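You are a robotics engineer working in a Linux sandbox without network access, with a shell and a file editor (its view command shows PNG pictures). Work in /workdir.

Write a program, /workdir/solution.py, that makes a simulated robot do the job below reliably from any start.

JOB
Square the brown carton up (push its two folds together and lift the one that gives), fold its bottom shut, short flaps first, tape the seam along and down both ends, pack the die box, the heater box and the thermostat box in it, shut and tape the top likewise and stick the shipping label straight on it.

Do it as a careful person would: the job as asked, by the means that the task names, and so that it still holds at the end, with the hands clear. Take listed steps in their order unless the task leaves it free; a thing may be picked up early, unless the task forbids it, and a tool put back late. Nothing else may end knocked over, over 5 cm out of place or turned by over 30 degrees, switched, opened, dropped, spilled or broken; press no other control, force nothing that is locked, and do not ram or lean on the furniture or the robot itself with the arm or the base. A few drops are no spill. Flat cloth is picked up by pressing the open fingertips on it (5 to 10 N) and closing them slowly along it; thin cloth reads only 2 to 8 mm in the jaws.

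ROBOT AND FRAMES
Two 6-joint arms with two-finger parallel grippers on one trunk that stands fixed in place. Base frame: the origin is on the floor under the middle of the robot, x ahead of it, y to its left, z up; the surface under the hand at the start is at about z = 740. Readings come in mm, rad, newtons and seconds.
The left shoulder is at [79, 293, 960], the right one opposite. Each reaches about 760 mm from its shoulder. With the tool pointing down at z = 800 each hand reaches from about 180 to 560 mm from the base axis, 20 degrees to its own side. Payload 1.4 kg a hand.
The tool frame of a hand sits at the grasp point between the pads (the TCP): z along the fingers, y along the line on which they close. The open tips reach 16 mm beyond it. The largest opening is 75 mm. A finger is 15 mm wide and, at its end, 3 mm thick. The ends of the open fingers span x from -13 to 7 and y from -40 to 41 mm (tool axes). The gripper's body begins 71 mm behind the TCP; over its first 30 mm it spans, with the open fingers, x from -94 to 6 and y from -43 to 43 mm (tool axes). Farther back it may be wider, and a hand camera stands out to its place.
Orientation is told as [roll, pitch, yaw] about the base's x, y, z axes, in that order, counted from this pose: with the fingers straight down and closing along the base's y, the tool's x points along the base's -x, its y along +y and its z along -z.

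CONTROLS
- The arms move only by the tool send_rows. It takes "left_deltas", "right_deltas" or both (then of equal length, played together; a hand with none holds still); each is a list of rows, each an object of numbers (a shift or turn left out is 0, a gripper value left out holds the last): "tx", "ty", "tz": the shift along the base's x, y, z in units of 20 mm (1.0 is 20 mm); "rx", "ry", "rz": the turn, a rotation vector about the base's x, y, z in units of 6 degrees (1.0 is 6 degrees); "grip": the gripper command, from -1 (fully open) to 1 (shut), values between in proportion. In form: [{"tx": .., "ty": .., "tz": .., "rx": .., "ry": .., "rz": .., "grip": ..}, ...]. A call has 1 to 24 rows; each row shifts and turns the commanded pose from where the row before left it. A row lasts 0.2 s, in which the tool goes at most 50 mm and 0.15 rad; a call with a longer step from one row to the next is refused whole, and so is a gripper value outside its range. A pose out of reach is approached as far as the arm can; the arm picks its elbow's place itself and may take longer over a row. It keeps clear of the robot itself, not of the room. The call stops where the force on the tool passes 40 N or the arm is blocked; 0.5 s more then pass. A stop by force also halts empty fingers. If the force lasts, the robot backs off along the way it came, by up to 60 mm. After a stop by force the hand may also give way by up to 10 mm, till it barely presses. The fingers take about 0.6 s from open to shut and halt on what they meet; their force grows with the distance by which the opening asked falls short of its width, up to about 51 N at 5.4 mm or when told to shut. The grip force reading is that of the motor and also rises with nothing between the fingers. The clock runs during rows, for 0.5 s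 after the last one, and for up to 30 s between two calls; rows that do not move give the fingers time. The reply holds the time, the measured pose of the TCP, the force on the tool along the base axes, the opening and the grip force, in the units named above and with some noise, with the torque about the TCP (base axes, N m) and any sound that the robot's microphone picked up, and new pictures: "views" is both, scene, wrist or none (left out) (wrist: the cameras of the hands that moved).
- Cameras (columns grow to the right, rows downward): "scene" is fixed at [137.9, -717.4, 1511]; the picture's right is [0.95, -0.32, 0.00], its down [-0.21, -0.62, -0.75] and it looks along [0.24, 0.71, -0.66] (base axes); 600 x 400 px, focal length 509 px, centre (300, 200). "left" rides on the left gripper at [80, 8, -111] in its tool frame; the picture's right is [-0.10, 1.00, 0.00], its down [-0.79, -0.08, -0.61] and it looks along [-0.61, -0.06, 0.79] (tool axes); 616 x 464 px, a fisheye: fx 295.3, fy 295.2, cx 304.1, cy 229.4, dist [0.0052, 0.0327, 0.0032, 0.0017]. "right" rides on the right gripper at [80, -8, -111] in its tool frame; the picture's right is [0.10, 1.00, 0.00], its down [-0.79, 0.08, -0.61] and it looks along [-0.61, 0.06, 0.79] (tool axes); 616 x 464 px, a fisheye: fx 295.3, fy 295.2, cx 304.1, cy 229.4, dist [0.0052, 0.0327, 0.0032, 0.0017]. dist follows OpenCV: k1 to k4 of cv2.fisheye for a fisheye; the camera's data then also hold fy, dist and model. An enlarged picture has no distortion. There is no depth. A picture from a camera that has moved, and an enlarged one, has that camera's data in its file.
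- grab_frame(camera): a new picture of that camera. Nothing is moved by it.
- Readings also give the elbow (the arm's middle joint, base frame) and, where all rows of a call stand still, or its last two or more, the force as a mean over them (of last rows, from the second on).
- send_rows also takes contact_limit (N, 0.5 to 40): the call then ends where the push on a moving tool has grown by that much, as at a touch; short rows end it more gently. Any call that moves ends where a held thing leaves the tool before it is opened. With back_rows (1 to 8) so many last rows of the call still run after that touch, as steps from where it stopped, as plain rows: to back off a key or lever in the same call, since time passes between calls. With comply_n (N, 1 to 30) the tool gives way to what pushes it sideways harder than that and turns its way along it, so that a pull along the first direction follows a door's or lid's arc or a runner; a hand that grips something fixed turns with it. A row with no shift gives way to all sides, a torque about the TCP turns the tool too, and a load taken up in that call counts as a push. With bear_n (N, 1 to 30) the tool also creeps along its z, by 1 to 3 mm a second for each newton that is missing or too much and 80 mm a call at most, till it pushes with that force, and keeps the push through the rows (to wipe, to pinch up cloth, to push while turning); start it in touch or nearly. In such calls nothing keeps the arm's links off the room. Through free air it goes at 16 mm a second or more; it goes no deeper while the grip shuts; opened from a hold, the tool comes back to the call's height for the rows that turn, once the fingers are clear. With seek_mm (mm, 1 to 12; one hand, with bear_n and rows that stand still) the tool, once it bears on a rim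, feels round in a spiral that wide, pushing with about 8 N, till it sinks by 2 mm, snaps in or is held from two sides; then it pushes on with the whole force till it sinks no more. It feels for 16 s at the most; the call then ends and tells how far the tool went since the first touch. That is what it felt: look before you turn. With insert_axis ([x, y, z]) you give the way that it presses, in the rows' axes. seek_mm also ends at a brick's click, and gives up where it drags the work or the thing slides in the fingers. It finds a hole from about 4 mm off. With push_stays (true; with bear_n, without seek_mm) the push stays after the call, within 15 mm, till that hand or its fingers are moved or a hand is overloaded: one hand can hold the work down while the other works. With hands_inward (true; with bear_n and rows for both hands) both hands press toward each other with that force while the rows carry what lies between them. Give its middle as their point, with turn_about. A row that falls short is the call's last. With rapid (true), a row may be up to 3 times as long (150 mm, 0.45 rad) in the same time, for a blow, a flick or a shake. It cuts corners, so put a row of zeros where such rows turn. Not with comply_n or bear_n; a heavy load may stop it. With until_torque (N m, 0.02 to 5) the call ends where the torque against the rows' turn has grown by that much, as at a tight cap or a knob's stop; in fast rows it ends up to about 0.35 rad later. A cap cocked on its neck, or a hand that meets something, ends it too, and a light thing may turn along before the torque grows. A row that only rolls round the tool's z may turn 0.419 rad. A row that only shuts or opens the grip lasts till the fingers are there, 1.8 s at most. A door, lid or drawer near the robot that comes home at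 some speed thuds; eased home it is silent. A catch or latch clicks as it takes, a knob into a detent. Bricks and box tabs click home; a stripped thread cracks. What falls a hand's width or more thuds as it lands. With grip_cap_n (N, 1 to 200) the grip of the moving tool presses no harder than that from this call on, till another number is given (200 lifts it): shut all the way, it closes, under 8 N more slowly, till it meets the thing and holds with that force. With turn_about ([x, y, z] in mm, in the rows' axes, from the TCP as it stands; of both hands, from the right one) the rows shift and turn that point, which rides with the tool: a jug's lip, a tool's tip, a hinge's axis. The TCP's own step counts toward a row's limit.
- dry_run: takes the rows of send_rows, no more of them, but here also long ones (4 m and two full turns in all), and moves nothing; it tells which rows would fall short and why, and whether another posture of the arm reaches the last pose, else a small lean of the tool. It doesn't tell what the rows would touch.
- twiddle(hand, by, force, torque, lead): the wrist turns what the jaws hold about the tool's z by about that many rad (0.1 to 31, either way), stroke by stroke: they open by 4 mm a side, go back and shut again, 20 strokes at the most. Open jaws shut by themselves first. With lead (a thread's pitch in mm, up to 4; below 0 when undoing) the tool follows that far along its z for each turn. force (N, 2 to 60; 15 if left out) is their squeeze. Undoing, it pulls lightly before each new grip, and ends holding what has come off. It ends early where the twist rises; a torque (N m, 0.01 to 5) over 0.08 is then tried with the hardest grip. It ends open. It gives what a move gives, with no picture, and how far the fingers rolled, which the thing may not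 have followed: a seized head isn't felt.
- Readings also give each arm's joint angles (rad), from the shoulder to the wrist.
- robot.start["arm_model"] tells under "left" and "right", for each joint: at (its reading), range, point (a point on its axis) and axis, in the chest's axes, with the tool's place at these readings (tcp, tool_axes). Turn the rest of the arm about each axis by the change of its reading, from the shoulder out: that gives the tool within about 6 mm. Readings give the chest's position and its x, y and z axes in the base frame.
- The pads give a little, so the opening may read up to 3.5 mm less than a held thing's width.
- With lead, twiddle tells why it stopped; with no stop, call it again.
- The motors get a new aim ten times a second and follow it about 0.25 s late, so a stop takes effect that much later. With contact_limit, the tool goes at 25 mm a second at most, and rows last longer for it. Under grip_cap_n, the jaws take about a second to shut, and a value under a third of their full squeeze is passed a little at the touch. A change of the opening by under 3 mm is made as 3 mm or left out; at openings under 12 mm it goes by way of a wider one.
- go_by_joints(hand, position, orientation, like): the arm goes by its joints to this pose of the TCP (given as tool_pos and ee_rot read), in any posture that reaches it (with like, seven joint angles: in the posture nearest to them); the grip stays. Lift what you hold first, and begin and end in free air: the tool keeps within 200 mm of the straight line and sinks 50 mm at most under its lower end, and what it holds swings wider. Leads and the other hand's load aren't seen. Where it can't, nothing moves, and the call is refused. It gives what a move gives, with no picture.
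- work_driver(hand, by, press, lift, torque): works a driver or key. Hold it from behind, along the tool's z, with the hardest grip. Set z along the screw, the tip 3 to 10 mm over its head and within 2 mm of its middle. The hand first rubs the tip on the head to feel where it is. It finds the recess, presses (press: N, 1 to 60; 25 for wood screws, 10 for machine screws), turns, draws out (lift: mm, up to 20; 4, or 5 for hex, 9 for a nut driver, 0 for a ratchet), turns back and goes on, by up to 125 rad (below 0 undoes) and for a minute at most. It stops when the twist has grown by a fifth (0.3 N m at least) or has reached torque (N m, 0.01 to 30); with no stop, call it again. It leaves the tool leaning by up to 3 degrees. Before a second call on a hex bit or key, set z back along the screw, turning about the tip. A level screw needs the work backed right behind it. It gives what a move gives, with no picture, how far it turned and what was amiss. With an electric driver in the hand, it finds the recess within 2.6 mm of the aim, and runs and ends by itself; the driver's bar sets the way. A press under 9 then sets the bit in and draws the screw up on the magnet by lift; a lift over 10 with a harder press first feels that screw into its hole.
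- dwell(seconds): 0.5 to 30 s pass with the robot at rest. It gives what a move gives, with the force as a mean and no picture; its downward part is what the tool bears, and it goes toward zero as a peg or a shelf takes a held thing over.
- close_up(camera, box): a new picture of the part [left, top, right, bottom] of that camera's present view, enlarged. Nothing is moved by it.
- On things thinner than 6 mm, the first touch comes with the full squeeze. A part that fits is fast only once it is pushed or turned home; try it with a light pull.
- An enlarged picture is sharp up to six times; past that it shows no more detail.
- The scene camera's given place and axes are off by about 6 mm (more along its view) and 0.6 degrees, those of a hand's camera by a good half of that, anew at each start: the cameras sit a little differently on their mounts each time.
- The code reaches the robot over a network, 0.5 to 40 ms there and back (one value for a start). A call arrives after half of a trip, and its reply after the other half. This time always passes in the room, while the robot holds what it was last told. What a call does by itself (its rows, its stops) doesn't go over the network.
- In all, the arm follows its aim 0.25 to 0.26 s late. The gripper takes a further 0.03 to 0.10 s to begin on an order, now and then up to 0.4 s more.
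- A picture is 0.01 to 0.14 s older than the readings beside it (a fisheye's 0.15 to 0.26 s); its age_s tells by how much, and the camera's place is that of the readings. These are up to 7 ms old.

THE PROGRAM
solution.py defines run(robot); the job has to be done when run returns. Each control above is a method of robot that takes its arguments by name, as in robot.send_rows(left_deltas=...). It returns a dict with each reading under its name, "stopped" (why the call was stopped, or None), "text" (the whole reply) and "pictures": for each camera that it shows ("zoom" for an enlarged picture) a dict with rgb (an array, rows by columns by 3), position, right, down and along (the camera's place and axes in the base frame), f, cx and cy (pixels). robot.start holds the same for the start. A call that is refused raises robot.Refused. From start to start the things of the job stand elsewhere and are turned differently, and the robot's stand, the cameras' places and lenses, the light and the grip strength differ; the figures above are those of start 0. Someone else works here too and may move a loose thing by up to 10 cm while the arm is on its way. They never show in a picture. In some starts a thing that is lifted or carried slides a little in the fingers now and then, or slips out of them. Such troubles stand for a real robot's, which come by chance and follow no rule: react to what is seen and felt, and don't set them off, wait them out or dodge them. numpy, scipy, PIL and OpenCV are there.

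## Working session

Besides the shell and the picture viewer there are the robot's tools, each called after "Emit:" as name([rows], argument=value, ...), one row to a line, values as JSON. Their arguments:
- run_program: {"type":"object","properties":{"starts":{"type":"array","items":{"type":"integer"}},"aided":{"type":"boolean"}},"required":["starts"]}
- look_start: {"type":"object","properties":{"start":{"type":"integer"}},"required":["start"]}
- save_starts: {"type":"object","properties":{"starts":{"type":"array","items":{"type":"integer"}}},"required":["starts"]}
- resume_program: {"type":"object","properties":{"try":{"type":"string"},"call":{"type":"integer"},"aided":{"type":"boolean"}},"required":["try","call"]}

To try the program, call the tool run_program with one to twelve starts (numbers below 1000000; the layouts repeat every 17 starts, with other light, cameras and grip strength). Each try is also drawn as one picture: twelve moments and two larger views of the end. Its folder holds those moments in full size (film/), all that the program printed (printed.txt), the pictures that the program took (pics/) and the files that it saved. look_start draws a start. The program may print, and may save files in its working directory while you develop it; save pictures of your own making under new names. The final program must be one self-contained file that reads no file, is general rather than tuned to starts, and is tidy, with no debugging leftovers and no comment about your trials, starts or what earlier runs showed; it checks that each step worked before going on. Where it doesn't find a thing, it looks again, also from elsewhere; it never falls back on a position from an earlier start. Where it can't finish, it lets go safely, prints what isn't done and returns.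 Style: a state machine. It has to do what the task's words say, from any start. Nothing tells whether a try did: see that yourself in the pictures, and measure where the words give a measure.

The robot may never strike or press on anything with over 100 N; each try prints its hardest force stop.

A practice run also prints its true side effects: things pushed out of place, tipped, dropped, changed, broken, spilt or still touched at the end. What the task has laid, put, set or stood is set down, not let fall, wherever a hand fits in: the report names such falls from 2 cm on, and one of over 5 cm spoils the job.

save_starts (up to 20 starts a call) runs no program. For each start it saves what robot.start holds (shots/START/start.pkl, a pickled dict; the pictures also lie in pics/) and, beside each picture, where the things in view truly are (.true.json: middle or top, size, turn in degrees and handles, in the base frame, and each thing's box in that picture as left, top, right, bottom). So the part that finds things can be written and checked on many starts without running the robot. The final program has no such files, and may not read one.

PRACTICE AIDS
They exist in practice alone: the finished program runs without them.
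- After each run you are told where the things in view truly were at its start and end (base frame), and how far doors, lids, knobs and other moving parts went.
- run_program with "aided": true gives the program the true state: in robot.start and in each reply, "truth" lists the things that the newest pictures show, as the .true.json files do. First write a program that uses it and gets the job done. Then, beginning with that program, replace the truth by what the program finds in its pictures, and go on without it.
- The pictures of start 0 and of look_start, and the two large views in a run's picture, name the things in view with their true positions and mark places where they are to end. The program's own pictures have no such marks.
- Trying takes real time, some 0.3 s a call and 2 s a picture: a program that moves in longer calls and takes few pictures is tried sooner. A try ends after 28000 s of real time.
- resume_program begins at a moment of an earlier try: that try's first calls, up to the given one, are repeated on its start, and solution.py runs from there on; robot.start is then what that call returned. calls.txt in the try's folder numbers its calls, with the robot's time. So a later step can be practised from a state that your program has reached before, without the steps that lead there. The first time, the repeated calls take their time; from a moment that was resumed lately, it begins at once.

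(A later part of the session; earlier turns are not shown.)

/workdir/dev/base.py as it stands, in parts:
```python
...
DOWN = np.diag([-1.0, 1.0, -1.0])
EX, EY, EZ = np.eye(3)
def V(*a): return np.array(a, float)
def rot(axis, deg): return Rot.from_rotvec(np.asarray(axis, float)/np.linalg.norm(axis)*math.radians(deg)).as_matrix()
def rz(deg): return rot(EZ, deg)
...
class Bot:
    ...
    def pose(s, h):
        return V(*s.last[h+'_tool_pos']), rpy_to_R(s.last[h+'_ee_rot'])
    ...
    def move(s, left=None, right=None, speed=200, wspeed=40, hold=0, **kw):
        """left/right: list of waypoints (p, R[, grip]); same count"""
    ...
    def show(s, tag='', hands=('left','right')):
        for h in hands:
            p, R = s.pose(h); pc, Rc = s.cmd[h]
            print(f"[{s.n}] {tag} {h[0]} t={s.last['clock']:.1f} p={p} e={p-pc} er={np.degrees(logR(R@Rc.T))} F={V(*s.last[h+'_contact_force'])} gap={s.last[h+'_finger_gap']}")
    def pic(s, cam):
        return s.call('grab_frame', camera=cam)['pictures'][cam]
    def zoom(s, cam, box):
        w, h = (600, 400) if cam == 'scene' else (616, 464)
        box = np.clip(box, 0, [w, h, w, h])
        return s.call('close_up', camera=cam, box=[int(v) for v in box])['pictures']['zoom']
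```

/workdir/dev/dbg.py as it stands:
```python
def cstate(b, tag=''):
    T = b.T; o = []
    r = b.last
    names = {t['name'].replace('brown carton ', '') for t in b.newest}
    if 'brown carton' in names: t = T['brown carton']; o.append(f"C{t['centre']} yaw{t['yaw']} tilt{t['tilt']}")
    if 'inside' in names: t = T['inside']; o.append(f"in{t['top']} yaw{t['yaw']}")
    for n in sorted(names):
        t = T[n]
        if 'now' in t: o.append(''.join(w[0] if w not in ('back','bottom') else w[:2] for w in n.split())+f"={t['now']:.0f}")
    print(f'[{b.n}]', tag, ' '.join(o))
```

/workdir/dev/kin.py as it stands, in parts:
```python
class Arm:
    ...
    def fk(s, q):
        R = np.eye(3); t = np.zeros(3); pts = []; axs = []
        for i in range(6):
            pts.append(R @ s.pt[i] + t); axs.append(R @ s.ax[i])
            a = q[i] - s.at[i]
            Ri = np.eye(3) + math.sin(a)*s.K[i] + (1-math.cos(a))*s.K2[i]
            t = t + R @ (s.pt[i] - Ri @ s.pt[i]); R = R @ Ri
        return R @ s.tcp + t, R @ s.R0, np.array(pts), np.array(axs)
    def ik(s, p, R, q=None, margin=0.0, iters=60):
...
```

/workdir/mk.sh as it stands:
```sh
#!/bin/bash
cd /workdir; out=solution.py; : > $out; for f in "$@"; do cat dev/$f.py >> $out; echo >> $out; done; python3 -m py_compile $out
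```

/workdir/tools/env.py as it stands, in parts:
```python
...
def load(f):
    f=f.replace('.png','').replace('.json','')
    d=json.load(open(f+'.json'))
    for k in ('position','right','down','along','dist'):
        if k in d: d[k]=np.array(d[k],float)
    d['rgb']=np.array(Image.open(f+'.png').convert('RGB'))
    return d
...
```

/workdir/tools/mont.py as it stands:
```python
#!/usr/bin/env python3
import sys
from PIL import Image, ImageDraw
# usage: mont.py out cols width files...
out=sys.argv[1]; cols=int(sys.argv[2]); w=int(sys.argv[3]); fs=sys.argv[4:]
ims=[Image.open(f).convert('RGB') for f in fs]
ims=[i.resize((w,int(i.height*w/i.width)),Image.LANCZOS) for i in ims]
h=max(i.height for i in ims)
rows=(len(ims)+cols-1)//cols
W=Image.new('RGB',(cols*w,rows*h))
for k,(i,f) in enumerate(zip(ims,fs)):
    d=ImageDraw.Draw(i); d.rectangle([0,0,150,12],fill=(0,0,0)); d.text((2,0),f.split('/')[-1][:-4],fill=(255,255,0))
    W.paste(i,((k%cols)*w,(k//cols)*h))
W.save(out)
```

```bash
cd /workdir; head -8 runs/007_start12/printed.txt
```

```text
[ 0.  -0.3 -1. ] [-0.   0.5 -0.9]
[1] above l t=2.1 p=[382.8  98.9 835.7] e=[-7.2  9.8  0.2] er=[ 1.9  0.9 -0.8] F=[-2.5  1.6 -0.1] gap=0.0
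[1] above r t=2.1 p=[ 391.2 -302.2  833.6] e=[ 1.2 -4.2 -0.3] er=[-2.2 -0.4 -2. ] F=[-1.9  0.   0.1] gap=0.0
[2] down l t=3.9 p=[394.8  91.7 762.3] e=[4.8 2.6 8.8] er=[ 0.6 -0.9 -0.4] F=[0.1 0.  0.7] gap=0.0
[2] down r t=3.9 p=[ 391.7 -301.6  760.6] e=[ 1.7 -3.6  8.7] er=[-0.9  0.3 -0.5] F=[ 0.1 -0.5  1.1] gap=0.0
[3]  C[390.0, -30.0, 742.0] yaw-90.0 tilt0 in[345.0, -30.0, 813.0] yaw-90.0 batf=0 baw=178 fbof=0 ftf=0 lbof=0 ltf=0 lw=2 rbof=-0 rw=2
[4] push l t=5.4 p=[391.   83.3 758.9] e=[1.  6.2 5.4] er=[ 0.5 -0.7 -0.4] F=[-1.6  1.   1.6] gap=0.0
[4] push r t=5.4 p=[ 393.  -295.8  758.8] e=[  3.  -25.8   6.9] er=[-3.6 -0.4 -0.2] F=[ 1.2 -8.2  9.7] gap=0.0
```

View /workdir/runs/007_start12/film.png

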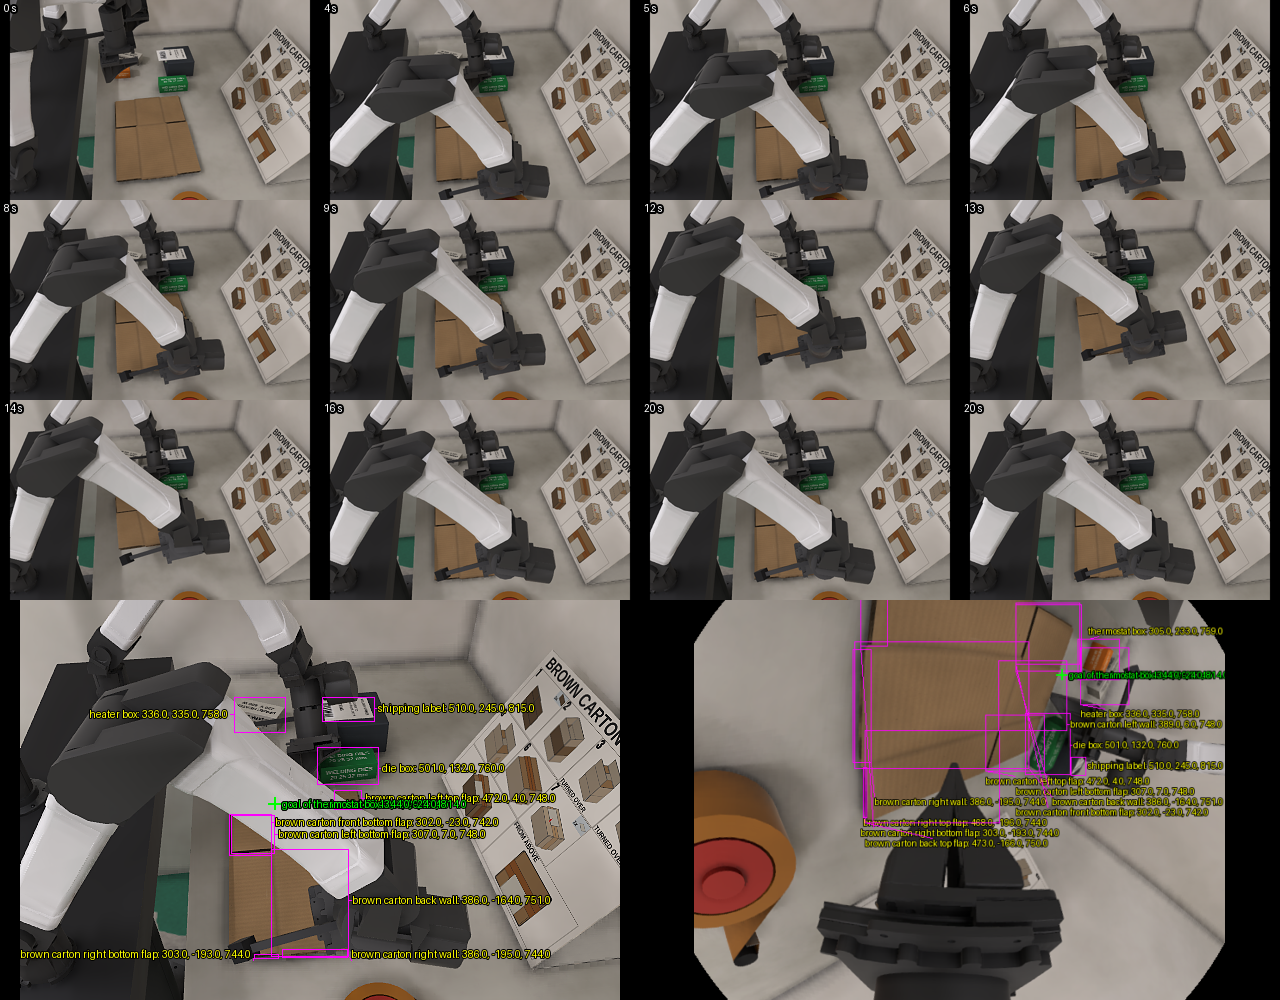

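```bash
cd /workdir; python3 - <<'EOF'
s=open('/workdir/dev/dbg.py').read()
s=s.replace("def cstate(b, tag=''):","def cstate(b, tag='', cam=None, walls=False):\n    if cam: b.pic(cam)")
s=s.replace("        if 'now' in t: o","        if 'now' in t and (not walls or 'wall' in n): o")
s=s.replace("    if 'inside' in names:","    if 'inside' in names and 'brown carton' not in names:")
open('/workdir/dev/dbg.py','w').write(s)
EOF
cat > dev/e4.py <<'EOF'
def run(robot):
    b = Bot(robot)
    def tcp(tip,R): return tip - 16*R[:,2]
    def st(tag):
        b.pic('scene')
        eL=b.pose('left')[0]-b.cmd['left'][0]; eR=b.pose('right')[0]-b.cmd['right'][0]
        cstate(b,f"{tag} eL{eL} eR{eR} FL{V(*b.last['left_contact_force'])} FR{V(*b.last['right_contact_force'])}",walls=True)
    for tl,tr,sq in ((17,17,8),(17,17,50),(0,0,50),(25,5,50),(17,50,10)):
        b.pic('scene')
        c = b.T['brown carton']; C = V(*c['centre']); C[2]=740; u = rz(c['yaw'])@EX; v = rz(c['yaw'])@EY
        R0 = rz(c['yaw']+90)@DOWN
        RL = rot(v,-tl)@R0; RR = rot(v,tr)@R0
        L = C - 100*u; Rr = C + 240*u
        print('trial',tl,tr,sq)
        b.move(left=(tcp(L-15*u+60*EZ,RL),RL,1), right=(tcp(Rr+20*u+60*EZ,RR),RR,1))
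        b.move(left=(tcp(L-12*u-6*EZ,RL),RL), right=(tcp(Rr+15*u-6*EZ,RR),RR),speed=80)
        b.move(left=(tcp(L+(sq*0.3+3)*u-4*EZ,RL),RL), right=(tcp(Rr-(sq*0.7+6)*u-4*EZ,RR),RR),speed=50); st('push')
        for dz in (25,25):
            b.move(left=(None,None), right=(b.cmd['right'][0]+dz*EZ-dz*0.1*u,RR),speed=50); st('lift')
        b.move(left=(tcp(L-12*u-4*EZ,RL),RL),right=(tcp(Rr+25*u+10*EZ,RR),RR),speed=80)
        b.move(left=(tcp(L-15*u+60*EZ,RL),RL,1), right=(tcp(Rr+20*u+60*EZ,RR),RR,1))
EOF
./mk.sh base kin cam dbg e4
```

```text
(no output)
```

Emit:
run_program(starts=[12], aided=true)

```text
start 12: the program ran to its end; ended at 46 s after 55 calls; force stops 0; side effects: none; picture: runs/008_start12/film.png
truly, at the start (base frame, mm): brown carton middle [390.0, -30.0, 742.0], turned -90.0 degrees; die box middle [497.0, 123.0, 760.0], turned -1.0 degrees; brown carton inside top [345.0, -30.0, 813.0], turned -90.0 degrees; heater box middle [336.0, 335.0, 758.0], turned 151.0 degrees; thermostat box middle [305.0, 233.0, 759.0], turned 179.0 degrees; shipping label middle [510.0, 245.0, 815.0], turned -90.0 degrees; brown carton left bottom flap middle [308.0, 0.0, 748.0], turned to 0.0 degrees (shut 90.0, open 0.0); brown carton front bottom flap middle [304.0, -30.0, 742.0], turned to 0.0 degrees (shut 90.0, open 0.0); brown carton left wall middle [390.0, 0.0, 748.0], turned to 2.0 degrees (shut 90.0, open 0.0); brown carton back bottom flap middle [304.0, -170.0, 751.0], turned to 0.0 degrees (shut 90.0, open 0.0); label feeder middle [536.0, 245.0, 777.0], turned -90.0 degrees; brown carton right bottom flap middle [308.0, -200.0, 744.0], turned to -0.0 degrees (shut 90.0, open 0.0); brown carton back wall middle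 [390.0, -170.0, 751.0], turned to 178.0 degrees (shut 90.0, open 0.0); brown carton left top flap middle [472.0, 0.0, 748.0], turned to 0.0 degrees (shut 90.0, open 0.0); brown carton front top flap middle [476.0, -30.0, 742.0], turned to 0.0 degrees (shut 90.0, open 0.0); brown carton right wall middle [390.0, -200.0, 744.0], turned to 2.0 degrees (shut 90.0, open 0.0)
truly, at the end (base frame, mm): brown carton middle [379.0, -37.0, 742.0], turned -91.0 degrees; die box middle [497.0, 123.0, 760.0], turned -1.0 degrees; brown carton inside top [334.0, -36.0, 813.0], turned -91.0 degrees; heater box middle [336.0, 335.0, 758.0], turned 151.0 degrees; thermostat box middle [305.0, 233.0, 759.0], turned 179.0 degrees; shipping label middle [510.0, 245.0, 815.0], turned -90.0 degrees; brown carton left wall middle [380.0, -7.0, 748.0], turned to 2.0 degrees (shut 90.0, open 0.0); brown carton right wall middle [375.0, -207.0, 744.0], turned to 2.0 degrees (shut 90.0, open 0.0); brown carton right bottom flap middle [292.0, -205.0, 744.0], turned to -0.1 degrees (shut 90.0, open 0.0); brown carton left top flap middle [462.0, -9.0, 748.0], turned to 0.1 degrees (shut 90.0, open 0.0); brown carton back wall middle [376.0, -177.0, 751.0], turned to 178.0 degrees (shut 90.0, open 0.0); brown carton left bottom flap middle [297.0, -5.0, 748.0], turned to 0.1 degrees (shut 90.0, open 0.0); red tape gun middle [434.0, -409.0, 769.0], turned 10.0 degrees; brown carton back bottom flap middle [289.0, -175.0, 750.0], turned to 0.5 degrees (shut 90.0, open 0.0); brown carton front top flap middle [465.0, -39.0, 742.0], turned to 0.0 degrees (shut 90.0, open 0.0); brown carton front bottom flap middle [293.0, -35.0, 742.0], turned to 0.0 degrees (shut 90.0, open 0.0)
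truly, parts that move: brown carton left bottom flap turns from 90 (shut) to 0 (open) degrees: 0 at the start, 0 to 0.1 on the way, 0.1 at the end; brown carton front bottom flap turns from 90 (shut) to 0 (open) degrees: 0 at the start, 0 to 0 on the way, 0 at the end; brown carton left wall turns from 90 (shut) to 0 (open) degrees: 2 at the start, 2 to 2 on the way, 2 at the end; brown carton back bottom flap turns from 90 (shut) to 0 (open) degrees: 0 at the start, 0 to 0.5 on the way, 0.5 at the end; brown carton right bottom flap turns from 90 (shut) to 0 (open) degrees: -0 at the start, -0.1 to 0.2 on the way, -0.1 at the end; brown carton back wall turns from 90 (shut) to 0 (open) degrees: 178 at the start, 178 to 178 on the way, 178 at the end; brown carton left top flap turns from 90 (shut) to 0 (open) degrees: 0 at the start, 0 to 0.1 on the way, 0.1 at the end; brown carton front top flap turns from 90 (shut) to 0 (open) degrees: 0 at the start, 0 to 0 on the way, 0 at the end
trial 17 17 8
[5] push eL[-0.4  8.7  4.8] eR[  2.6 -23.1   6. ] FL[-2.4  3.1  5. ] FR[ 0.7 -6.1  9.5] C[390.0, -30.0, 742.0] yaw-90.0 tilt0 baw=178 lw=2 rw=2
[7] lift eL[-0.4  8.6  5.1] eR[ -0.1 -12.2 -13.2] FL[-2.3  3.6  3.2] FR[ 0.9 -2.6 -1.4] C[390.0, -30.0, 743.0] yaw-90.0 tilt1 baw=178 lw=2 rw=2
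[9] lift eL[-0.4  8.6  5.1] eR[ -3.6 -13.6 -15.4] FL[-2.4  3.8  3. ] FR[ 0.8 -3.4 -1.4] C[389.0, -30.0, 750.0] yaw-91.0 tilt5 baw=178 lw=2 rw=2
trial 17 17 50
[16] push eL[-1.4 22.8  3.5] eR[  1.3 -34.5   5.7] FL[-3.4  6.6  2.5] FR[-0.7 -9.7 11.6] C[389.0, -28.0, 742.0] yaw-91.0 tilt0 baw=178 lw=2 rw=2
[18] lift eL[-1.5 22.9  3.5] eR[  2.  -36.5 -17.4] FL[-3.4  7.2  4.2] FR[ 2.1 -8.2 -1.8] C[389.0, -28.0, 743.0] yaw-90.0 tilt0 baw=178 lw=2 rw=2
[20] lift eL[-1.5 22.9  3.5] eR[ -2.7 -38.1 -19.6] FL[-2.3  6.8  3.4] FR[ 0.4 -9.3 -2.1] C[388.0, -28.0, 749.0] yaw-91.0 tilt4 baw=178 lw=2 rw=2
trial 0 0 50
[27] push eL[-3.  29.4  6. ] eR[  2.7 -34.7   6.4] FL[-3.2  6.9  3. ] FR[-1.9 -8.3  1.9] C[387.0, -26.0, 742.0] yaw-91.0 tilt0 baw=178 lw=2 rw=2
[29] lift eL[-3.7 31.8  6.4] eR[ -7.9 -34.5 -13.7] FL[-3.   7.5  2.3] FR[ 0.5 -6.9 -2.7] C[383.0, -23.0, 743.0] yaw-92.0 tilt1 baw=178 lw=2 rw=2
[31] lift eL[-3.7 32.6  6.3] eR[ -8.3 -34.9 -14.8] FL[-3.6  8.2  2.8] FR[ 0.  -7.7 -1.1] C[383.0, -23.0, 750.0] yaw-93.0 tilt5 baw=178 lw=2 rw=2
trial 25 5 50
[38] push eL[ 1.9 21.7  4.7] eR[  0.9 -37.8   5.8] FL[-2.8  6.8  4.9] FR[-2.3 -9.4  3.6] C[384.0, -26.0, 742.0] yaw-92.0 tilt0 baw=178 lw=2 rw=2
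[40] lift eL[ 1.8 22.8  3.4] eR[-10.5 -38.9 -15.6] FL[-1.6  7.5  5.9] FR[-1.  -8.1 -1.5] C[379.0, -25.0, 742.0] yaw-94.0 tilt0 baw=178 lw=2 rw=2
[42] lift eL[ 1.8 22.8  3.4] eR[-10.7 -39.7 -16. ] FL[-2.7  8.2  5.2] FR[-0.9 -8.7 -1.9] C[379.0, -25.0, 750.0] yaw-94.0 tilt4 baw=178 lw=2 rw=2
trial 17 50 10
[49] push eL[-2.5  3.   8.4] eR[10.6 -8.2 33. ] FL[-2.5  2.6  2.1] FR[-1.8 -5.2 19.5] C[379.0, -37.0, 742.0] yaw-91.0 tilt0 baw=178 lw=2 rw=2
[51] lift eL[-2.5  2.7  8.4] eR[ 8.3 -4.2  6.5] FL[-2.   2.8  4.4] FR[ 2.  -3.2  6.1] C[379.0, -37.0, 742.0] yaw-91.0 tilt0 baw=178 lw=2 rw=2
[53] lift eL[-2.5  2.6  8.4] eR[ 4.  -4.2 -9.7] FL[-2.5  1.9  2.9] FR[ 1.9 -1.3 -1.9] C[379.0, -37.0, 742.0] yaw-91.0 tilt0 baw=178 lw=2 rw=2
```

```bash
cd /workdir; cat > dev/e5.py <<'EOF'
import pickle
def run(robot):
    b = Bot(robot); log=[]
    def tcp(tip,R): return tip - 16*R[:,2]
    def rec(tag):
        log.append((tag,{h:b.cmd[h] for h in b.cmd},{k:v for k,v in b.last.items() if k not in('pictures','truth','text')}))
    rng=np.random.default_rng(0)
    for k in range(14):
        w={}
        for h,s in (('left',1),('right',-1)):
            w[h]=(V(rng.uniform(280,440),s*rng.uniform(150,330),rng.uniform(880,950)),rot(EX,rng.uniform(-20,20))@rot(EY,-rng.uniform(0,40))@rz(rng.uniform(-30,30))@DOWN,1)
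        b.move(**w); rec('free'); b.move(left=(None,None),right=(None,None),hold=3); rec('hold')
    b.pic('scene')
    c = b.T['brown carton']; C = V(*c['centre']); C[2]=740; u = rz(c['yaw'])@EX; v = rz(c['yaw'])@EY
    R0 = rz(c['yaw']+90)@DOWN
    RL = rot(v,-20)@R0; RR = rot(v,20)@R0
    L = C - 100*u; Rr = C + 240*u
    b.move(left=(tcp(L-15*u+60*EZ,RL),RL,1), right=(tcp(Rr+20*u+60*EZ,RR),RR,1))
    b.move(left=(tcp(L-12*u-6*EZ,RL),RL), right=(tcp(Rr+15*u-6*EZ,RR),RR),speed=80)
    b.zoom('right',[250,130,350,230])
    for sq in (10,30,50,70,90,110):
        RL2 = rot(v,-sq*0.2)@RL; RR2 = rot(v,sq*0.22)@RR
        b.move(left=(tcp(L+(sq*0.8)*u-8*EZ,RL2),RL2), right=(tcp(Rr-sq*u+(5+sq*0.1)*EZ,RR2),RR2),speed=50,hold=2); rec('push'); b.show()
        cstate(b,cam='scene',walls=True)
        if b.T['left wall']['now']>5: break
    pickle.dump(log,open('log.pkl','wb'))
EOF
./mk.sh base kin cam dbg e5
```

```text
(no output)
```

Emit:
run_program(starts=[12], aided=true)

```text
start 12: the program ran to its end; ended at 53 s after 44 calls; force stops 1, the hardest at 42 N; side effects: sc carton is still touched; sc carton right is still touched; sc dies is still touched; picture: runs/009_start12/film.png
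truly, at the start (base frame, mm): brown carton middle [390.0, -30.0, 742.0], turned -90.0 degrees; die box middle [497.0, 123.0, 760.0], turned -1.0 degrees; brown carton inside top [345.0, -30.0, 813.0], turned -90.0 degrees; heater box middle [336.0, 335.0, 758.0], turned 151.0 degrees; thermostat box middle [305.0, 233.0, 759.0], turned 179.0 degrees; shipping label middle [510.0, 245.0, 815.0], turned -90.0 degrees; brown carton left bottom flap middle [308.0, 0.0, 748.0], turned to 0.0 degrees (shut 90.0, open 0.0); brown carton front bottom flap middle [304.0, -30.0, 742.0], turned to 0.0 degrees (shut 90.0, open 0.0); brown carton left wall middle [390.0, 0.0, 748.0], turned to 2.0 degrees (shut 90.0, open 0.0); brown carton back bottom flap middle [304.0, -170.0, 751.0], turned to 0.0 degrees (shut 90.0, open 0.0); label feeder middle [536.0, 245.0, 777.0], turned -90.0 degrees; brown carton right bottom flap middle [308.0, -200.0, 744.0], turned to -0.0 degrees (shut 90.0, open 0.0); brown carton back wall middle [390.0, -170.0, 751.0], turned to 178.0 degrees (shut 90.0, open 0.0); brown carton left top flap middle [472.0, 0.0, 748.0], turned to 0.0 degrees (shut 90.0, open 0.0); brown carton front top flap middle [476.0, -30.0, 742.0], turned to 0.0 degrees (shut 90.0, open 0.0); brown carton right wall middle [390.0, -200.0, 744.0], turned to 2.0 degrees (shut 90.0, open 0.0)
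truly, at the end (base frame, mm): brown carton middle [390.0, -33.0, 742.0], turned -90.0 degrees; die box middle [497.0, 123.0, 760.0], turned -1.0 degrees; brown carton inside top [345.0, -33.0, 814.0], turned -90.0 degrees; heater box middle [336.0, 335.0, 758.0], turned 151.0 degrees; thermostat box middle [305.0, 233.0, 759.0], turned 179.0 degrees; shipping label middle [510.0, 245.0, 815.0], turned -90.0 degrees; brown carton right wall middle [390.0, -203.0, 744.0], turned to 2.0 degrees (shut 90.0, open 0.0); brown carton left wall middle [390.0, -3.0, 749.0], turned to 2.0 degrees (shut 90.0, open 0.0); brown carton back wall middle [390.0, -173.0, 751.0], turned to 178.0 degrees (shut 90.0, open 0.0); brown carton left top flap middle [472.0, -3.0, 749.0], turned to 0.0 degrees (shut 90.0, open 0.0); brown carton right bottom flap middle [307.0, -203.0, 744.0], turned to -0.0 degrees (shut 90.0, open 0.0); brown carton left bottom flap middle [307.0, -3.0, 749.0], turned to 0.0 degrees (shut 90.0, open 0.0); brown carton front top flap middle [476.0, -33.0, 742.0], turned to 0.0 degrees (shut 90.0, open 0.0); brown carton back bottom flap middle [303.0, -173.0, 751.0], turned to 0.0 degrees (shut 90.0, open 0.0); brown carton back top flap middle [476.0, -173.0, 751.0], turned to 0.0 degrees (shut 90.0, open 0.0); red tape gun middle [414.0, -416.0, 769.0], turned 10.0 degrees
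truly, parts that move: brown carton left bottom flap turns from 90 (shut) to 0 (open) degrees: 0 at the start, 0 to 0 on the way, 0 at the end; brown carton front bottom flap turns from 90 (shut) to 0 (open) degrees: 0 at the start, 0 to 0 on the way, 0 at the end; brown carton left wall turns from 90 (shut) to 0 (open) degrees: 2 at the start, 2 to 2 on the way, 2 at the end; brown carton back bottom flap turns from 90 (shut) to 0 (open) degrees: 0 at the start, 0 to 0 on the way, 0 at the end; brown carton right bottom flap turns from 90 (shut) to 0 (open) degrees: -0 at the start, -0 to -0 on the way, -0 at the end; brown carton back wall turns from 90 (shut) to 0 (open) degrees: 178 at the start, 178 to 178 on the way, 178 at the end; brown carton left top flap turns from 90 (shut) to 0 (open) degrees: 0 at the start, 0 to 0 on the way, 0 at the end; brown carton front top flap turns from 90 (shut) to 0 (open) degrees: 0 at the start, 0 to 0 on the way, 0 at the end
[33]  l t=46.2 p=[394.7  75.5 755.6] e=[4.7 7.5 8.8] er=[ 1.4 -1.3 -0.1] F=[0.1 2.3 2.5] gap=0.0
[33]  r t=46.2 p=[ 389.7 -276.5  758.4] e=[ -0.3 -10.5  -2.4] er=[-2.3  0.5  0.8] F=[ 2.1 -3.1  1.6] gap=0.0
[34]  C[390.0, -33.0, 742.0] yaw-90.0 tilt0 baw=178 lw=2 rw=2
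[35]  l t=47.6 p=[394.4  74.8 755.3] e=[ 4.4 21.8  8.9] er=[ 4.8 -0.8  0.3] F=[-0.7  6.4  6.5] gap=0.0
[35]  r t=47.6 p=[ 389.8 -275.5  758.5] e=[ -0.2 -28.3  -3.8] er=[-6.5  0.5  0.7] F=[ 1.4 -7.9  3.6] gap=0.0
[36]  C[390.0, -33.0, 742.0] yaw-90.0 tilt0 baw=178 lw=2 rw=2
[37]  l t=48.9 p=[394.3  74.3 753.7] e=[ 4.3 36.3  7.8] er=[ 7.6 -0.1  0.9] F=[ 0.3 11.3 10.6] gap=0.0
[37]  r t=48.9 p=[ 389.5 -274.4  758.3] e=[ -0.5 -46.2  -5.4] er=[-10.7   0.5   0.7] F=[  1.1 -13.3   6.4] gap=0.0
[38]  C[390.0, -33.0, 742.0] yaw-90.0 tilt0 baw=178 lw=2 rw=2
[39]  l t=50.2 p=[394.4  73.5 753.8] e=[ 4.4 50.6  8.5] er=[10.5  1.   1.8] F=[-1.  17.8 14.7] gap=0.0
[39]  r t=50.2 p=[ 389.3 -273.3  758.3] e=[ -0.7 -64.   -6.7] er=[-14.9   0.2   0.5] F=[  1.  -18.4  10.5] gap=0.0
[40]  C[390.0, -33.0, 742.0] yaw-90.0 tilt0 baw=178 lw=2 rw=2
[41]  l t=51.6 p=[394.2  72.5 753.5] e=[ 4.2 64.6  8.9] er=[13.3  1.6  2.4] F=[-0.6 22.8 20.3] gap=0.0
[41]  r t=51.6 p=[ 389.2 -272.4  758.4] e=[ -0.8 -82.2  -7.9] er=[-19.2   0.6  -0.2] F=[ -2.5 -24.6  15.7] gap=0.0
[42]  C[390.0, -33.0, 742.0] yaw-90.0 tilt0 baw=178 lw=2 rw=2
STOPPED stopped in row 4 (left hand): the force on the tool passed its limit at 42 N (the readings are from after the stop); the commanded pose is now the measured one
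[43]  l t=52.8 p=[395.   75.7 753.2] e=[0. 0. 0.] er=[0. 0. 0.] F=[-1.2  3.4  6. ] gap=0.0
[43]  r t=52.8 p=[ 390.2 -275.9  757.9] e=[0. 0. 0.] er=[0. 0. 0.] F=[ 1.3 -0.8  3.3] gap=0.0
[44]  C[390.0, -33.0, 742.0] yaw-90.0 tilt0 baw=178 lw=2 rw=2
```

```bash
cd /workdir; ls runs/009_start12 runs/009_start12/pics; python3 - <<'EOF'
exec(open('/workdir/tools/env.py').read())
np.set_printoptions(precision=2)
st=pickle.load(open('/workdir/shots/12/start.pkl','rb'))
ARM={h:Arm(st['arm_model'][h],V(*st['chest position'])) for h in ('left','right')}
log=pickle.load(open('runs/009_start12/log.pkl','rb'))
for h in ('right',):
    A=ARM[h]
    for tag,cmd,r in log:
        if tag=='free': continue
        q=V(*r[h+'_joint angles'])[A.J]
        qc,ok=A.ik(*cmd[h],q)
        p,R,pts,axs=A.fk(q)
        J=np.vstack([np.cross(axs,p-pts).T/1000,axs.T])
        tau=J.T@np.r_[r[h+'_contact_force'],r[h+'_ft_torque']]
        print(tag,ok,'dq(mrad)',np.round((q-qc)*1000),'tau',tau,'fkerr',np.round(np.linalg.norm(p-r[h+'_tool_pos']),1))
EOF
python3 tools/mont.py pics/m.png 2 700 runs/009_start12/pics/*zoom.png runs/009_start12/film/11*
```

```text
runs/009_start12:
calls.txt
film
film.png
log.pkl
pics
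printed.txt
solution.py

runs/009_start12/pics:
000_left.json
000_left.png
000_right.json
000_right.png
000_scene.json
000_scene.png
036_scene.json
036_scene.png
039_zoom.json
039_zoom.png
041_scene.json
041_scene.png
043_scene.json
043_scene.png
045_scene.json
045_scene.png
047_scene.json
047_scene.png
049_scene.json
049_scene.png
051_scene.json
051_scene.png
hold True dq(mrad) [ -1.  -7. -13.  23.  13.  12.] tau [ 0.01 -0.17 -0.18  0.01 -0.07  0.09] fkerr 0.4
hold True dq(mrad) [ -6. -18.  10. -26. -15.  15.] tau [-0.32 -0.01  0.19  0.11  0.1   0.01] fkerr 0.5
hold True dq(mrad) [  4. -20.  20.   4.  11. -17.] tau [ 0.2   0.42  1.01  0.57 -0.02 -0.03] fkerr 0.3
hold True dq(mrad) [  3. -25.  26. -23.  14.  16.] tau [0.09 0.28 1.11 0.75 0.02 0.01] fkerr 0.3
hold True dq(mrad) [ -5.  24. -18.  -2. -14. -15.] tau [-0.52 -0.09 -0.71 -0.58  0.22 -0.01] fkerr 0.3
hold True dq(mrad) [ 10.  20. -20.  27. -15.  19.] tau [ 0.36 -0.26 -0.96 -0.57 -0.18  0.02] fkerr 0.1
hold True dq(mrad) [ -0. -14.  13. -25.  16. -14.] tau [-0.47  0.15  0.72  0.52  0.23 -0.09] fkerr 0.5
hold True dq(mrad) [  1.  30. -18.  26.  10.  11.] tau [-0.03 -0.12 -0.72 -0.41  0.03  0.02] fkerr 0.7
hold True dq(mrad) [ -4. -21.  24. -24. -11.  10.] tau [-0.19  0.51  1.13  0.63  0.    0.07] fkerr 0.3
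hold True dq(mrad) [ -4.  26.  -5.  -1. -16. -12.] tau [-0.18 -0.2  -0.6  -0.38  0.06 -0.02] fkerr 0.7
hold True dq(mrad) [ -7. -12.  19. -26.  15.  12.] tau [ 0.12  0.23  0.6   0.34 -0.07  0.04] fkerr 0.4
hold True dq(mrad) [  4.  29. -17.  23.  11. -18.] tau [ 0.   -0.25 -0.99 -0.65  0.04  0.03] fkerr 0.3
hold True dq(mrad) [ -6.  33. -22. -26.  13.  17.] tau [-0.38 -0.34 -0.87 -0.52  0.25 -0.03] fkerr 0.3
hold True dq(mrad) [  8. -13.  17. -19. -17.  14.] tau [ 0.01  0.51  1.25  0.69 -0.17  0.11] fkerr 0.5
push True dq(mrad) [-10.  12. -17.  17.  41. -22.] tau [-1.07 -0.93 -1.12 -0.42  0.39 -0.09] fkerr 0.6
push True dq(mrad) [-28.   4. -22.  35. 115. -40.] tau [-2.68 -1.5  -1.28 -0.26  1.11 -0.22] fkerr 0.6
push True dq(mrad) [-47.  -6. -26.  57. 188. -60.] tau [-4.38 -2.29 -1.61 -0.04  1.93 -0.43] fkerr 0.7
push True dq(mrad) [-69. -24. -25.  78. 262. -79.] tau [-6.   -3.6  -2.28  0.1   2.53 -0.62] fkerr 0.4
push True dq(mrad) [-93. -38. -32. 115. 337. -93.] tau [-8.05 -4.62 -1.81  1.02  3.31 -0.72] fkerr 0.4
push True dq(mrad) [-1.  0.  2. -3. -1. -0.] tau [-0.33 -1.28 -0.98 -0.14 -0.06  0.05] fkerr 0.5
```

View /workdir/pics/m.png

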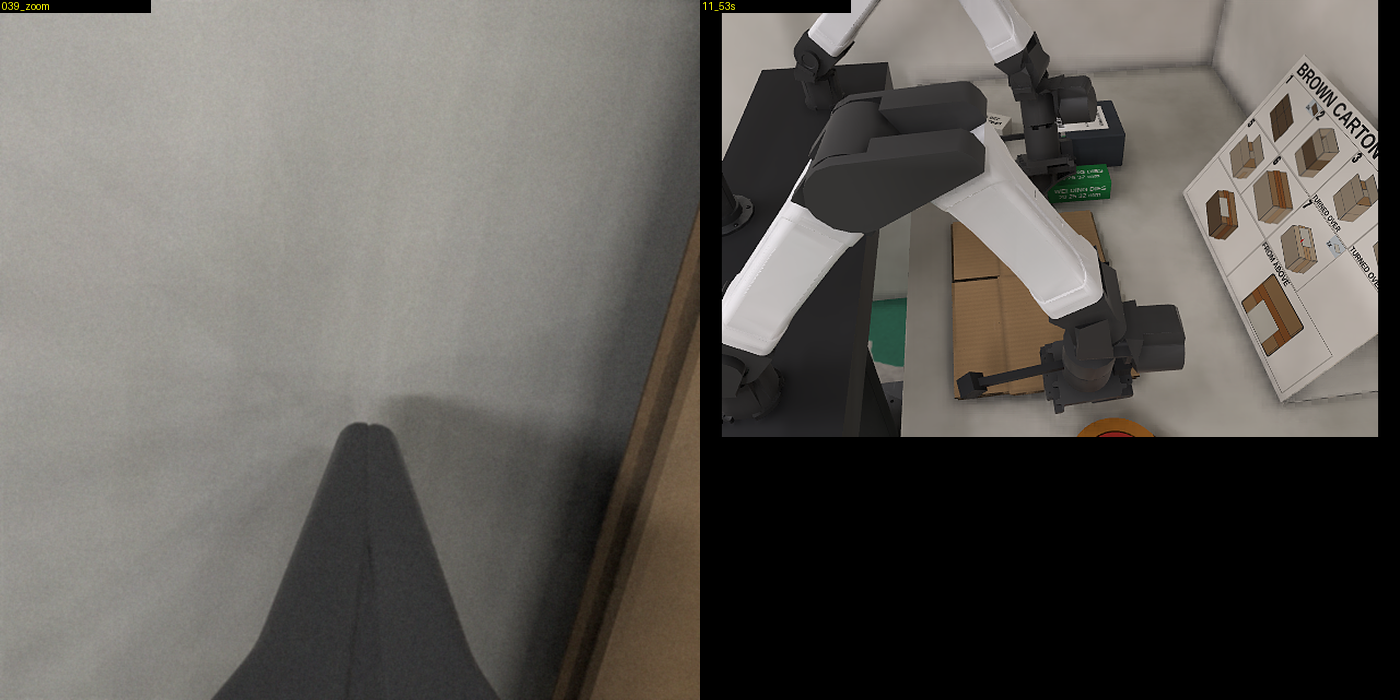

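```bash
cd /workdir
cat > dev/base.py <<'EOF'
import math
import numpy as np
import cv2
from scipy.spatial.transform import Rotation

EX, EY, EZ = np.eye(3)
DOWN = np.diag([-1.0, 1.0, -1.0])
HANDS = ('left', 'right')
TABLE = 740.0
TIP = 16.0


def V(*values):
    return np.array(values, float)


def unit(v):
    return np.asarray(v, float)/np.linalg.norm(v)


def norm(v):
    return float(np.linalg.norm(v))


def exp_rot(v):
    return cv2.Rodrigues(np.asarray(v, float))[0]


def log_rot(R):
    v = V(R[2, 1] - R[1, 2], R[0, 2] - R[2, 0], R[1, 0] - R[0, 1])/2
    s, c = norm(v), (R[0, 0] + R[1, 1] + R[2, 2] - 1)/2
    if c < -0.95:
        return Rotation.from_matrix(R).as_rotvec()
    return v if s < 1e-9 else v*(math.atan2(s, c)/s)


def rot(axis, degrees):
    return exp_rot(unit(axis)*math.radians(degrees))


def rz(degrees):
    return rot(EZ, degrees)


def sind(a):
    return math.sin(math.radians(a))


def cosd(a):
    return math.cos(math.radians(a))


def heading(v):
    return math.degrees(math.atan2(v[1], v[0]))


def wrap(a, period=360.0):
    return (a + period/2) % period - period/2


def frame(z, y=None, x=None):
    """Tool axes from the fingers' direction and a wish for the y or the x axis."""
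    z = unit(z)
    x = unit(np.cross(y, z)) if y is not None else unit(np.asarray(x, float) - z*np.dot(x, z))
    return np.column_stack([x, np.cross(z, x), z])


class Trouble(Exception):
    """A step did not work."""
EOF
cat > dev/kin.py <<'EOF'
class Arm:
    """Kinematics of one arm, and what it takes to make its soft joints arrive."""
    JOINTS = [0, 1, 3, 4, 5, 6]
    STIFFNESS = V(80, 80, 80, 10, 10, 10)
    FRICTION = V(6, 24, 20, 24, 14, 14)*1e-3

    def __init__(self, model, chest):
        self.at = V(*model['at'])[self.JOINTS]
        self.range = np.array(model['range'])[self.JOINTS]
        self.points = np.array(model['point'])[self.JOINTS] + chest
        self.axes = np.array([unit(model['axis'][j]) for j in self.JOINTS])
        self.tcp = V(*model['tcp']) + chest
        u, _, vt = np.linalg.svd(np.array(model['tool_axes']).T)
        self.tool = u @ vt
        self.base = self.points[0]
        self.lag = {1: self.FRICTION.copy(), -1: -self.FRICTION}
        self.side = np.zeros(6)
        self.q = self.at.copy()
        self.sent = self.fk(self.q)[:2]
        self.effort = np.zeros(6)
        self.load = None

    def fk(self, q):
        R, t = np.eye(3), np.zeros(3)
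        points, axes = np.empty((6, 3)), np.empty((6, 3))
        for i in range(6):
            points[i], axes[i] = R @ self.points[i] + t, R @ self.axes[i]
            R = R @ exp_rot(self.axes[i]*(q[i] - self.at[i]))
            t = points[i] - R @ self.points[i]
        return R @ self.tcp + t, R @ self.tool, points, axes

    @staticmethod
    def levers(point, points, axes):
        d = point - points
        return axes[:, [1, 2, 0]]*d[:, [2, 0, 1]] - axes[:, [2, 0, 1]]*d[:, [1, 2, 0]]

    def ik(self, p, R, q=None, margin=0.04, steps=30):
        """Joint angles nearest to q for this pose, and how far (mm) they miss it."""
        q = np.array(self.at if q is None else q)
        low, high = self.range[:, 0] + margin, self.range[:, 1] - margin
        for _ in range(steps):
            at, axes_now, points, axes = self.fk(q)
            e = np.concatenate([(p - at)/150, log_rot(R @ axes_now.T)])
            if norm(e) < 5e-4:
                break
            J = np.vstack([self.levers(at, points, axes).T/150, axes.T])
            dq = J.T @ np.linalg.solve(J @ J.T + 2e-3*np.eye(6), e)
            held = ((q <= low) & (dq < 0)) | ((q >= high) & (dq > 0))
            if held.any():
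                J[:, held] = 0
                dq = J.T @ np.linalg.solve(J @ J.T + 2e-2*np.eye(6), e)
            q = np.clip(q + dq*min(1.0, 0.4/(np.abs(dq).max() + 1e-9)), low, high)
        return q, 150*norm(e)

    def bend(self, q, force, point):
        """How far the joints must be wound up to exert this force at a point (tool axes)."""
        p, R, points, axes = self.fk(q)
        torque = self.levers(p + R @ point, points, axes) @ force/1000
        if self.load is not None:
            weight, centre = self.load
            torque = torque + self.levers(p + R @ centre, points, axes)[:, 2]*weight/1000
        return torque/self.STIFFNESS

    def aim(self, q, effort):
        """The pose to command so that the joints come to q."""
        self.side = np.clip(self.side + (q - self.q)/0.004, -1, 1)
        self.q, self.effort = q, effort
        share = (self.side + 1)/2
        lag = share*self.lag[1] + (1 - share)*self.lag[-1]
        return self.fk(np.clip(q + lag + effort, self.range[:, 0] + 0.004, self.range[:, 1] - 0.004))[:2]


class Goal:
    """Where a point of the tool is to go, with the tool's axes, the grip and the push there."""

    def __init__(self, at=None, R=None, grip=None, push=None, point=(0, 0, TIP), q=None):
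        self.at, self.R, self.grip, self.q = at, R, grip, q
        self.push = np.zeros(3) if push is None else np.asarray(push, float)
        self.point = np.asarray(point, float)


class Rig:
    """Both arms: turns goals into rows and keeps the readings."""

    def __init__(self, robot):
        self.robot = robot
        self.now = robot.start
        chest = V(*robot.start['chest position'])
        self.arm = {h: Arm(robot.start['arm_model'][h], chest) for h in HANDS}
        for h in HANDS:
            self.take_over(h)

    def call(self, name, **arguments):
        reply = getattr(self.robot, name)(**arguments)
        if 'left_tool_pos' in reply:
            self.now = reply
        return reply

    def pose(self, h):
        return V(*self.now[h + '_tool_pos']), Rotation.from_euler('xyz', self.now[h + '_ee_rot']).as_matrix() @ DOWN

    def where(self, h, point=(0, 0, TIP)):
        p, R = self.pose(h)
        return p + R @ V(*point)

    def wanted(self, h, point=(0, 0, TIP)):
        p, R = self.arm[h].fk(self.arm[h].q)[:2]
        return p + R @ V(*point), R

    def joints(self, h):
        return self.arm[h].ik(*self.pose(h), V(*self.now[h + '_joint angles'])[Arm.JOINTS], margin=-0.2, steps=3)[0]

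    def gap(self, h):
        return self.now[h + '_finger_gap']

    def take_over(self, h):
        """Goes on from the measured pose, as the robot does after a stop."""
        arm = self.arm[h]
        arm.q, arm.sent, arm.side, arm.effort = self.joints(h), self.pose(h), np.zeros(6), np.zeros(6)

    def leg(self, h, goal, speed, turn):
        """Number of rows to a goal, and the joints as a function of the share of the way."""
        arm = self.arm[h]
        q0 = arm.q
        p0, R0 = self.wanted(h, goal.point)
        if goal.q is not None:
            p, R = arm.fk(goal.q)[:2]
            far = max(norm(p + R @ goal.point - p0)/speed, math.degrees(np.abs(goal.q - q0).max())/turn)
            return far/0.2, lambda s: q0 + s*(goal.q - q0)
        shift = np.zeros(3) if goal.at is None else goal.at - p0
        swing = np.zeros(3) if goal.R is None else log_rot(goal.R @ R0.T)

        def joints(s):
            R = exp_rot(s*swing) @ R0
            q, miss = arm.ik(p0 + s*shift - R @ goal.point, R, arm.q)
            self.miss = max(self.miss, miss)
            return q
        return max(norm(shift)/speed, math.degrees(norm(swing))/turn)/0.2, joints

    def move(self, speed=200, turn=40, hold=0, settle=0, **ways):
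        """Moves the named hands through their goals, in step; False if the robot stopped."""
        ways = {h: w if isinstance(w, list) else [w] for h, w in ways.items() if w}
        rows = {h: [] for h in ways}
        self.miss = 0.0
        for k in range(max(map(len, ways.values()))):
            goals = {h: w[min(k, len(w) - 1)] for h, w in ways.items()}
            legs = {h: self.leg(h, g, speed, turn) for h, g in goals.items()}
            count = max(1, math.ceil(max(leg[0] for leg in legs.values()) - 0.05))
            effort = {h: self.arm[h].effort for h in ways}
            for i in range(1, count + 1):
                aims = {}
                for h, g in goals.items():
                    arm, s = self.arm[h], i/count
                    q = legs[h][1](s)
                    aims[h] = arm.aim(q, (1 - s)*effort[h] + s*arm.bend(q, g.push, g.point))
                self.add_rows(rows, aims, {h: g.grip for h, g in goals.items()})
        for h in rows:
            rows[h] += [{'tx': 0.0}]*hold
        if not self.send(rows):
            return False
        if settle:
            self.settle(list(ways), settle)
        return True

    def add_rows(self, rows, aims, grips):
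        steps = {h: np.concatenate([(p - self.arm[h].sent[0])/20, np.degrees(log_rot(R @ self.arm[h].sent[1].T))/6])
                 for h, (p, R) in aims.items()}
        parts = math.ceil(max(max(norm(s[:3])/2.48, norm(s[3:])/1.42, 1e-6) for s in steps.values()))
        for h, step in steps.items():
            row = dict(zip(('tx', 'ty', 'tz', 'rx', 'ry', 'rz'), map(float, step/parts)))
            if grips.get(h) is not None:
                row['grip'] = float(grips[h])
            rows[h] += [row]*parts
            self.arm[h].sent = aims[h]

    def send(self, rows):
        for i in range(0, len(next(iter(rows.values()))), 24):
            reply = self.call('send_rows', **{h + '_deltas': r[i:i + 24] for h, r in rows.items()})
            if reply['stopped']:
                for h in rows:
                    self.take_over(h)
                return False
        return True

    def settle(self, hands, within=1.5):
        """In free air: learns the joints' lag from what is left over, and makes up for it."""
        for _ in range(3):
            aims = {}
            for h in hands:
                arm = self.arm[h]
                q, there = arm.q, self.joints(h)
                error = q - there
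                for side in (1, -1):
                    arm.lag[side] = arm.lag[side] + np.where(arm.side*side > 0.95, np.clip(error, -0.02, 0.02), 0)*0.8
                    arm.lag[side] = np.clip(arm.lag[side], side*arm.FRICTION - 0.03, side*arm.FRICTION + 0.03)
                if norm(self.where(h) - self.wanted(h)[0]) > within:
                    arm.side = np.where(np.abs(error) > 0.002, np.sign(error), arm.side*0.5)
                    aims[h] = arm.aim(q, arm.effort)
            if not aims:
                return
            rows = {h: [] for h in aims}
            self.add_rows(rows, aims, {})
            self.send(rows)
            hands = list(aims)
EOF
cat > dev/dbg.py <<'EOF'
np.set_printoptions(precision=1, suppress=True, linewidth=200)
class Dev(Rig):
    def __init__(s, robot):
        s.T = {}; s.newest = []; s.n = 0
        s.note(robot.start); Rig.__init__(s, robot)
    def note(s, r):
        if r.get('truth'):
            s.newest = r['truth']
            for t in r['truth']: s.T[t['name'].replace('brown carton ', '')] = t
    def call(s, name, **kw):
        s.n += 1
        r = Rig.call(s, name, **kw); s.note(r)
        if r.get('stopped'): print(f'[{s.n}] STOPPED', r['stopped'])
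        extra = [l for l in r['text'].split('\n') if not l.startswith(('left_','right_','clock','chest','left joints','right joints','stopped','truth'))]
        if extra and name=='send_rows': print(f'[{s.n}] TEXT', extra)
        return r
    def move(s, **kw):
        ok = Rig.move(s, **kw)
        if s.miss > 3: print(f'[{s.n}] IK MISS {s.miss:.0f}')
        return ok
    def show(s, tag='', hands=HANDS):
        o = f"[{s.n}] {tag} t={s.now['clock']:.0f}"
        for h in hands:
            p, R = s.pose(h); pc, Rc = s.wanted(h)
            o += f" | {h[0]} {s.where(h)} e{s.where(h)-pc} r{np.degrees(norm(log_rot(R@Rc.T))):.1f} F{V(*s.now[h+'_contact_force']).round()} g{s.gap(h):.1f}"
        print(o)
    def pic(s, cam):
        return s.call('grab_frame', camera=cam)['pictures'][cam]
    def zoom(s, cam, box):
        w, h = (600, 400) if cam == 'scene' else (616, 464)
        return s.call('close_up', camera=cam, box=[int(v) for v in np.clip(box, 0, [w, h, w, h])])['pictures']['zoom']
def cstate(b, tag='', cam=None, walls=False):
    if cam: b.pic(cam)
    T = b.T; o = []
    names = {t['name'].replace('brown carton ', '') for t in b.newest}
    if 'brown carton' in names: t = T['brown carton']; o.append(f"C{t['centre']} yaw{t['yaw']} tilt{t['tilt']}")
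    if 'inside' in names and 'brown carton' not in names: t = T['inside']; o.append(f"in{t['top']} yaw{t['yaw']}")
    for n in sorted(names):
        t = T[n]
        if 'now' in t and (not walls or 'wall' in n): o.append(''.join(w[0] if w!='back' else 'k' for w in n.split()[:2])+f"={t['now']:.0f}")
    print(f'[{b.n}]', tag, ' '.join(o))
EOF
cat > dev/e5.py <<'EOF'
def run(robot):
    b = Dev(robot)
    for tl,tr in ((0,0),(-15,-15),(8,-8),(-8,8),(40,40)):
        b.pic('scene')
        c = b.T['brown carton']; C = V(*c['centre']); C[2]=740; u = rz(c['yaw'])@EX; v = rz(c['yaw'])@EY
        R0 = rz(c['yaw']+90)@DOWN
        RL = rot(v,-tl)@R0; RR = rot(v,tr)@R0
        L = C - 100*u; Rr = C + 240*u
        print('trial',tl,tr)
        b.move(left=Goal(L-15*u+40*EZ,RL,1), right=Goal(Rr+15*u+40*EZ,RR,1),settle=1.5); b.show('above')
        b.move(left=Goal(L-12*u-5*EZ), right=Goal(Rr+12*u-5*EZ),speed=80); b.show('down')
        zl=b.where('left')[2]-740; zr=b.where('right')[2]-740
        b.move(left=Goal(L+(zl+1)*EZ,push=2*u), right=Goal(Rr+(zr+1.5)*EZ,push=-2*u),speed=40); b.show('touch')
        for F in (15,30):
            b.move(left=[Goal(push=F*u*k/4) for k in (2,3,4)], right=[Goal(push=-F*u*k/4) for k in (2,3,4)],speed=50); b.show('push')
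            cstate(b,cam='scene',walls=True)
            if b.T['left wall']['now']>5: return
        b.move(left=[Goal(),Goal(L-12*u+5*EZ),Goal(L-12*u+40*EZ)], right=[Goal(),Goal(Rr+12*u+5*EZ),Goal(Rr+12*u+40*EZ)],speed=80)
EOF
./mk.sh base kin cam dbg e5
```

```text
(no output)
```

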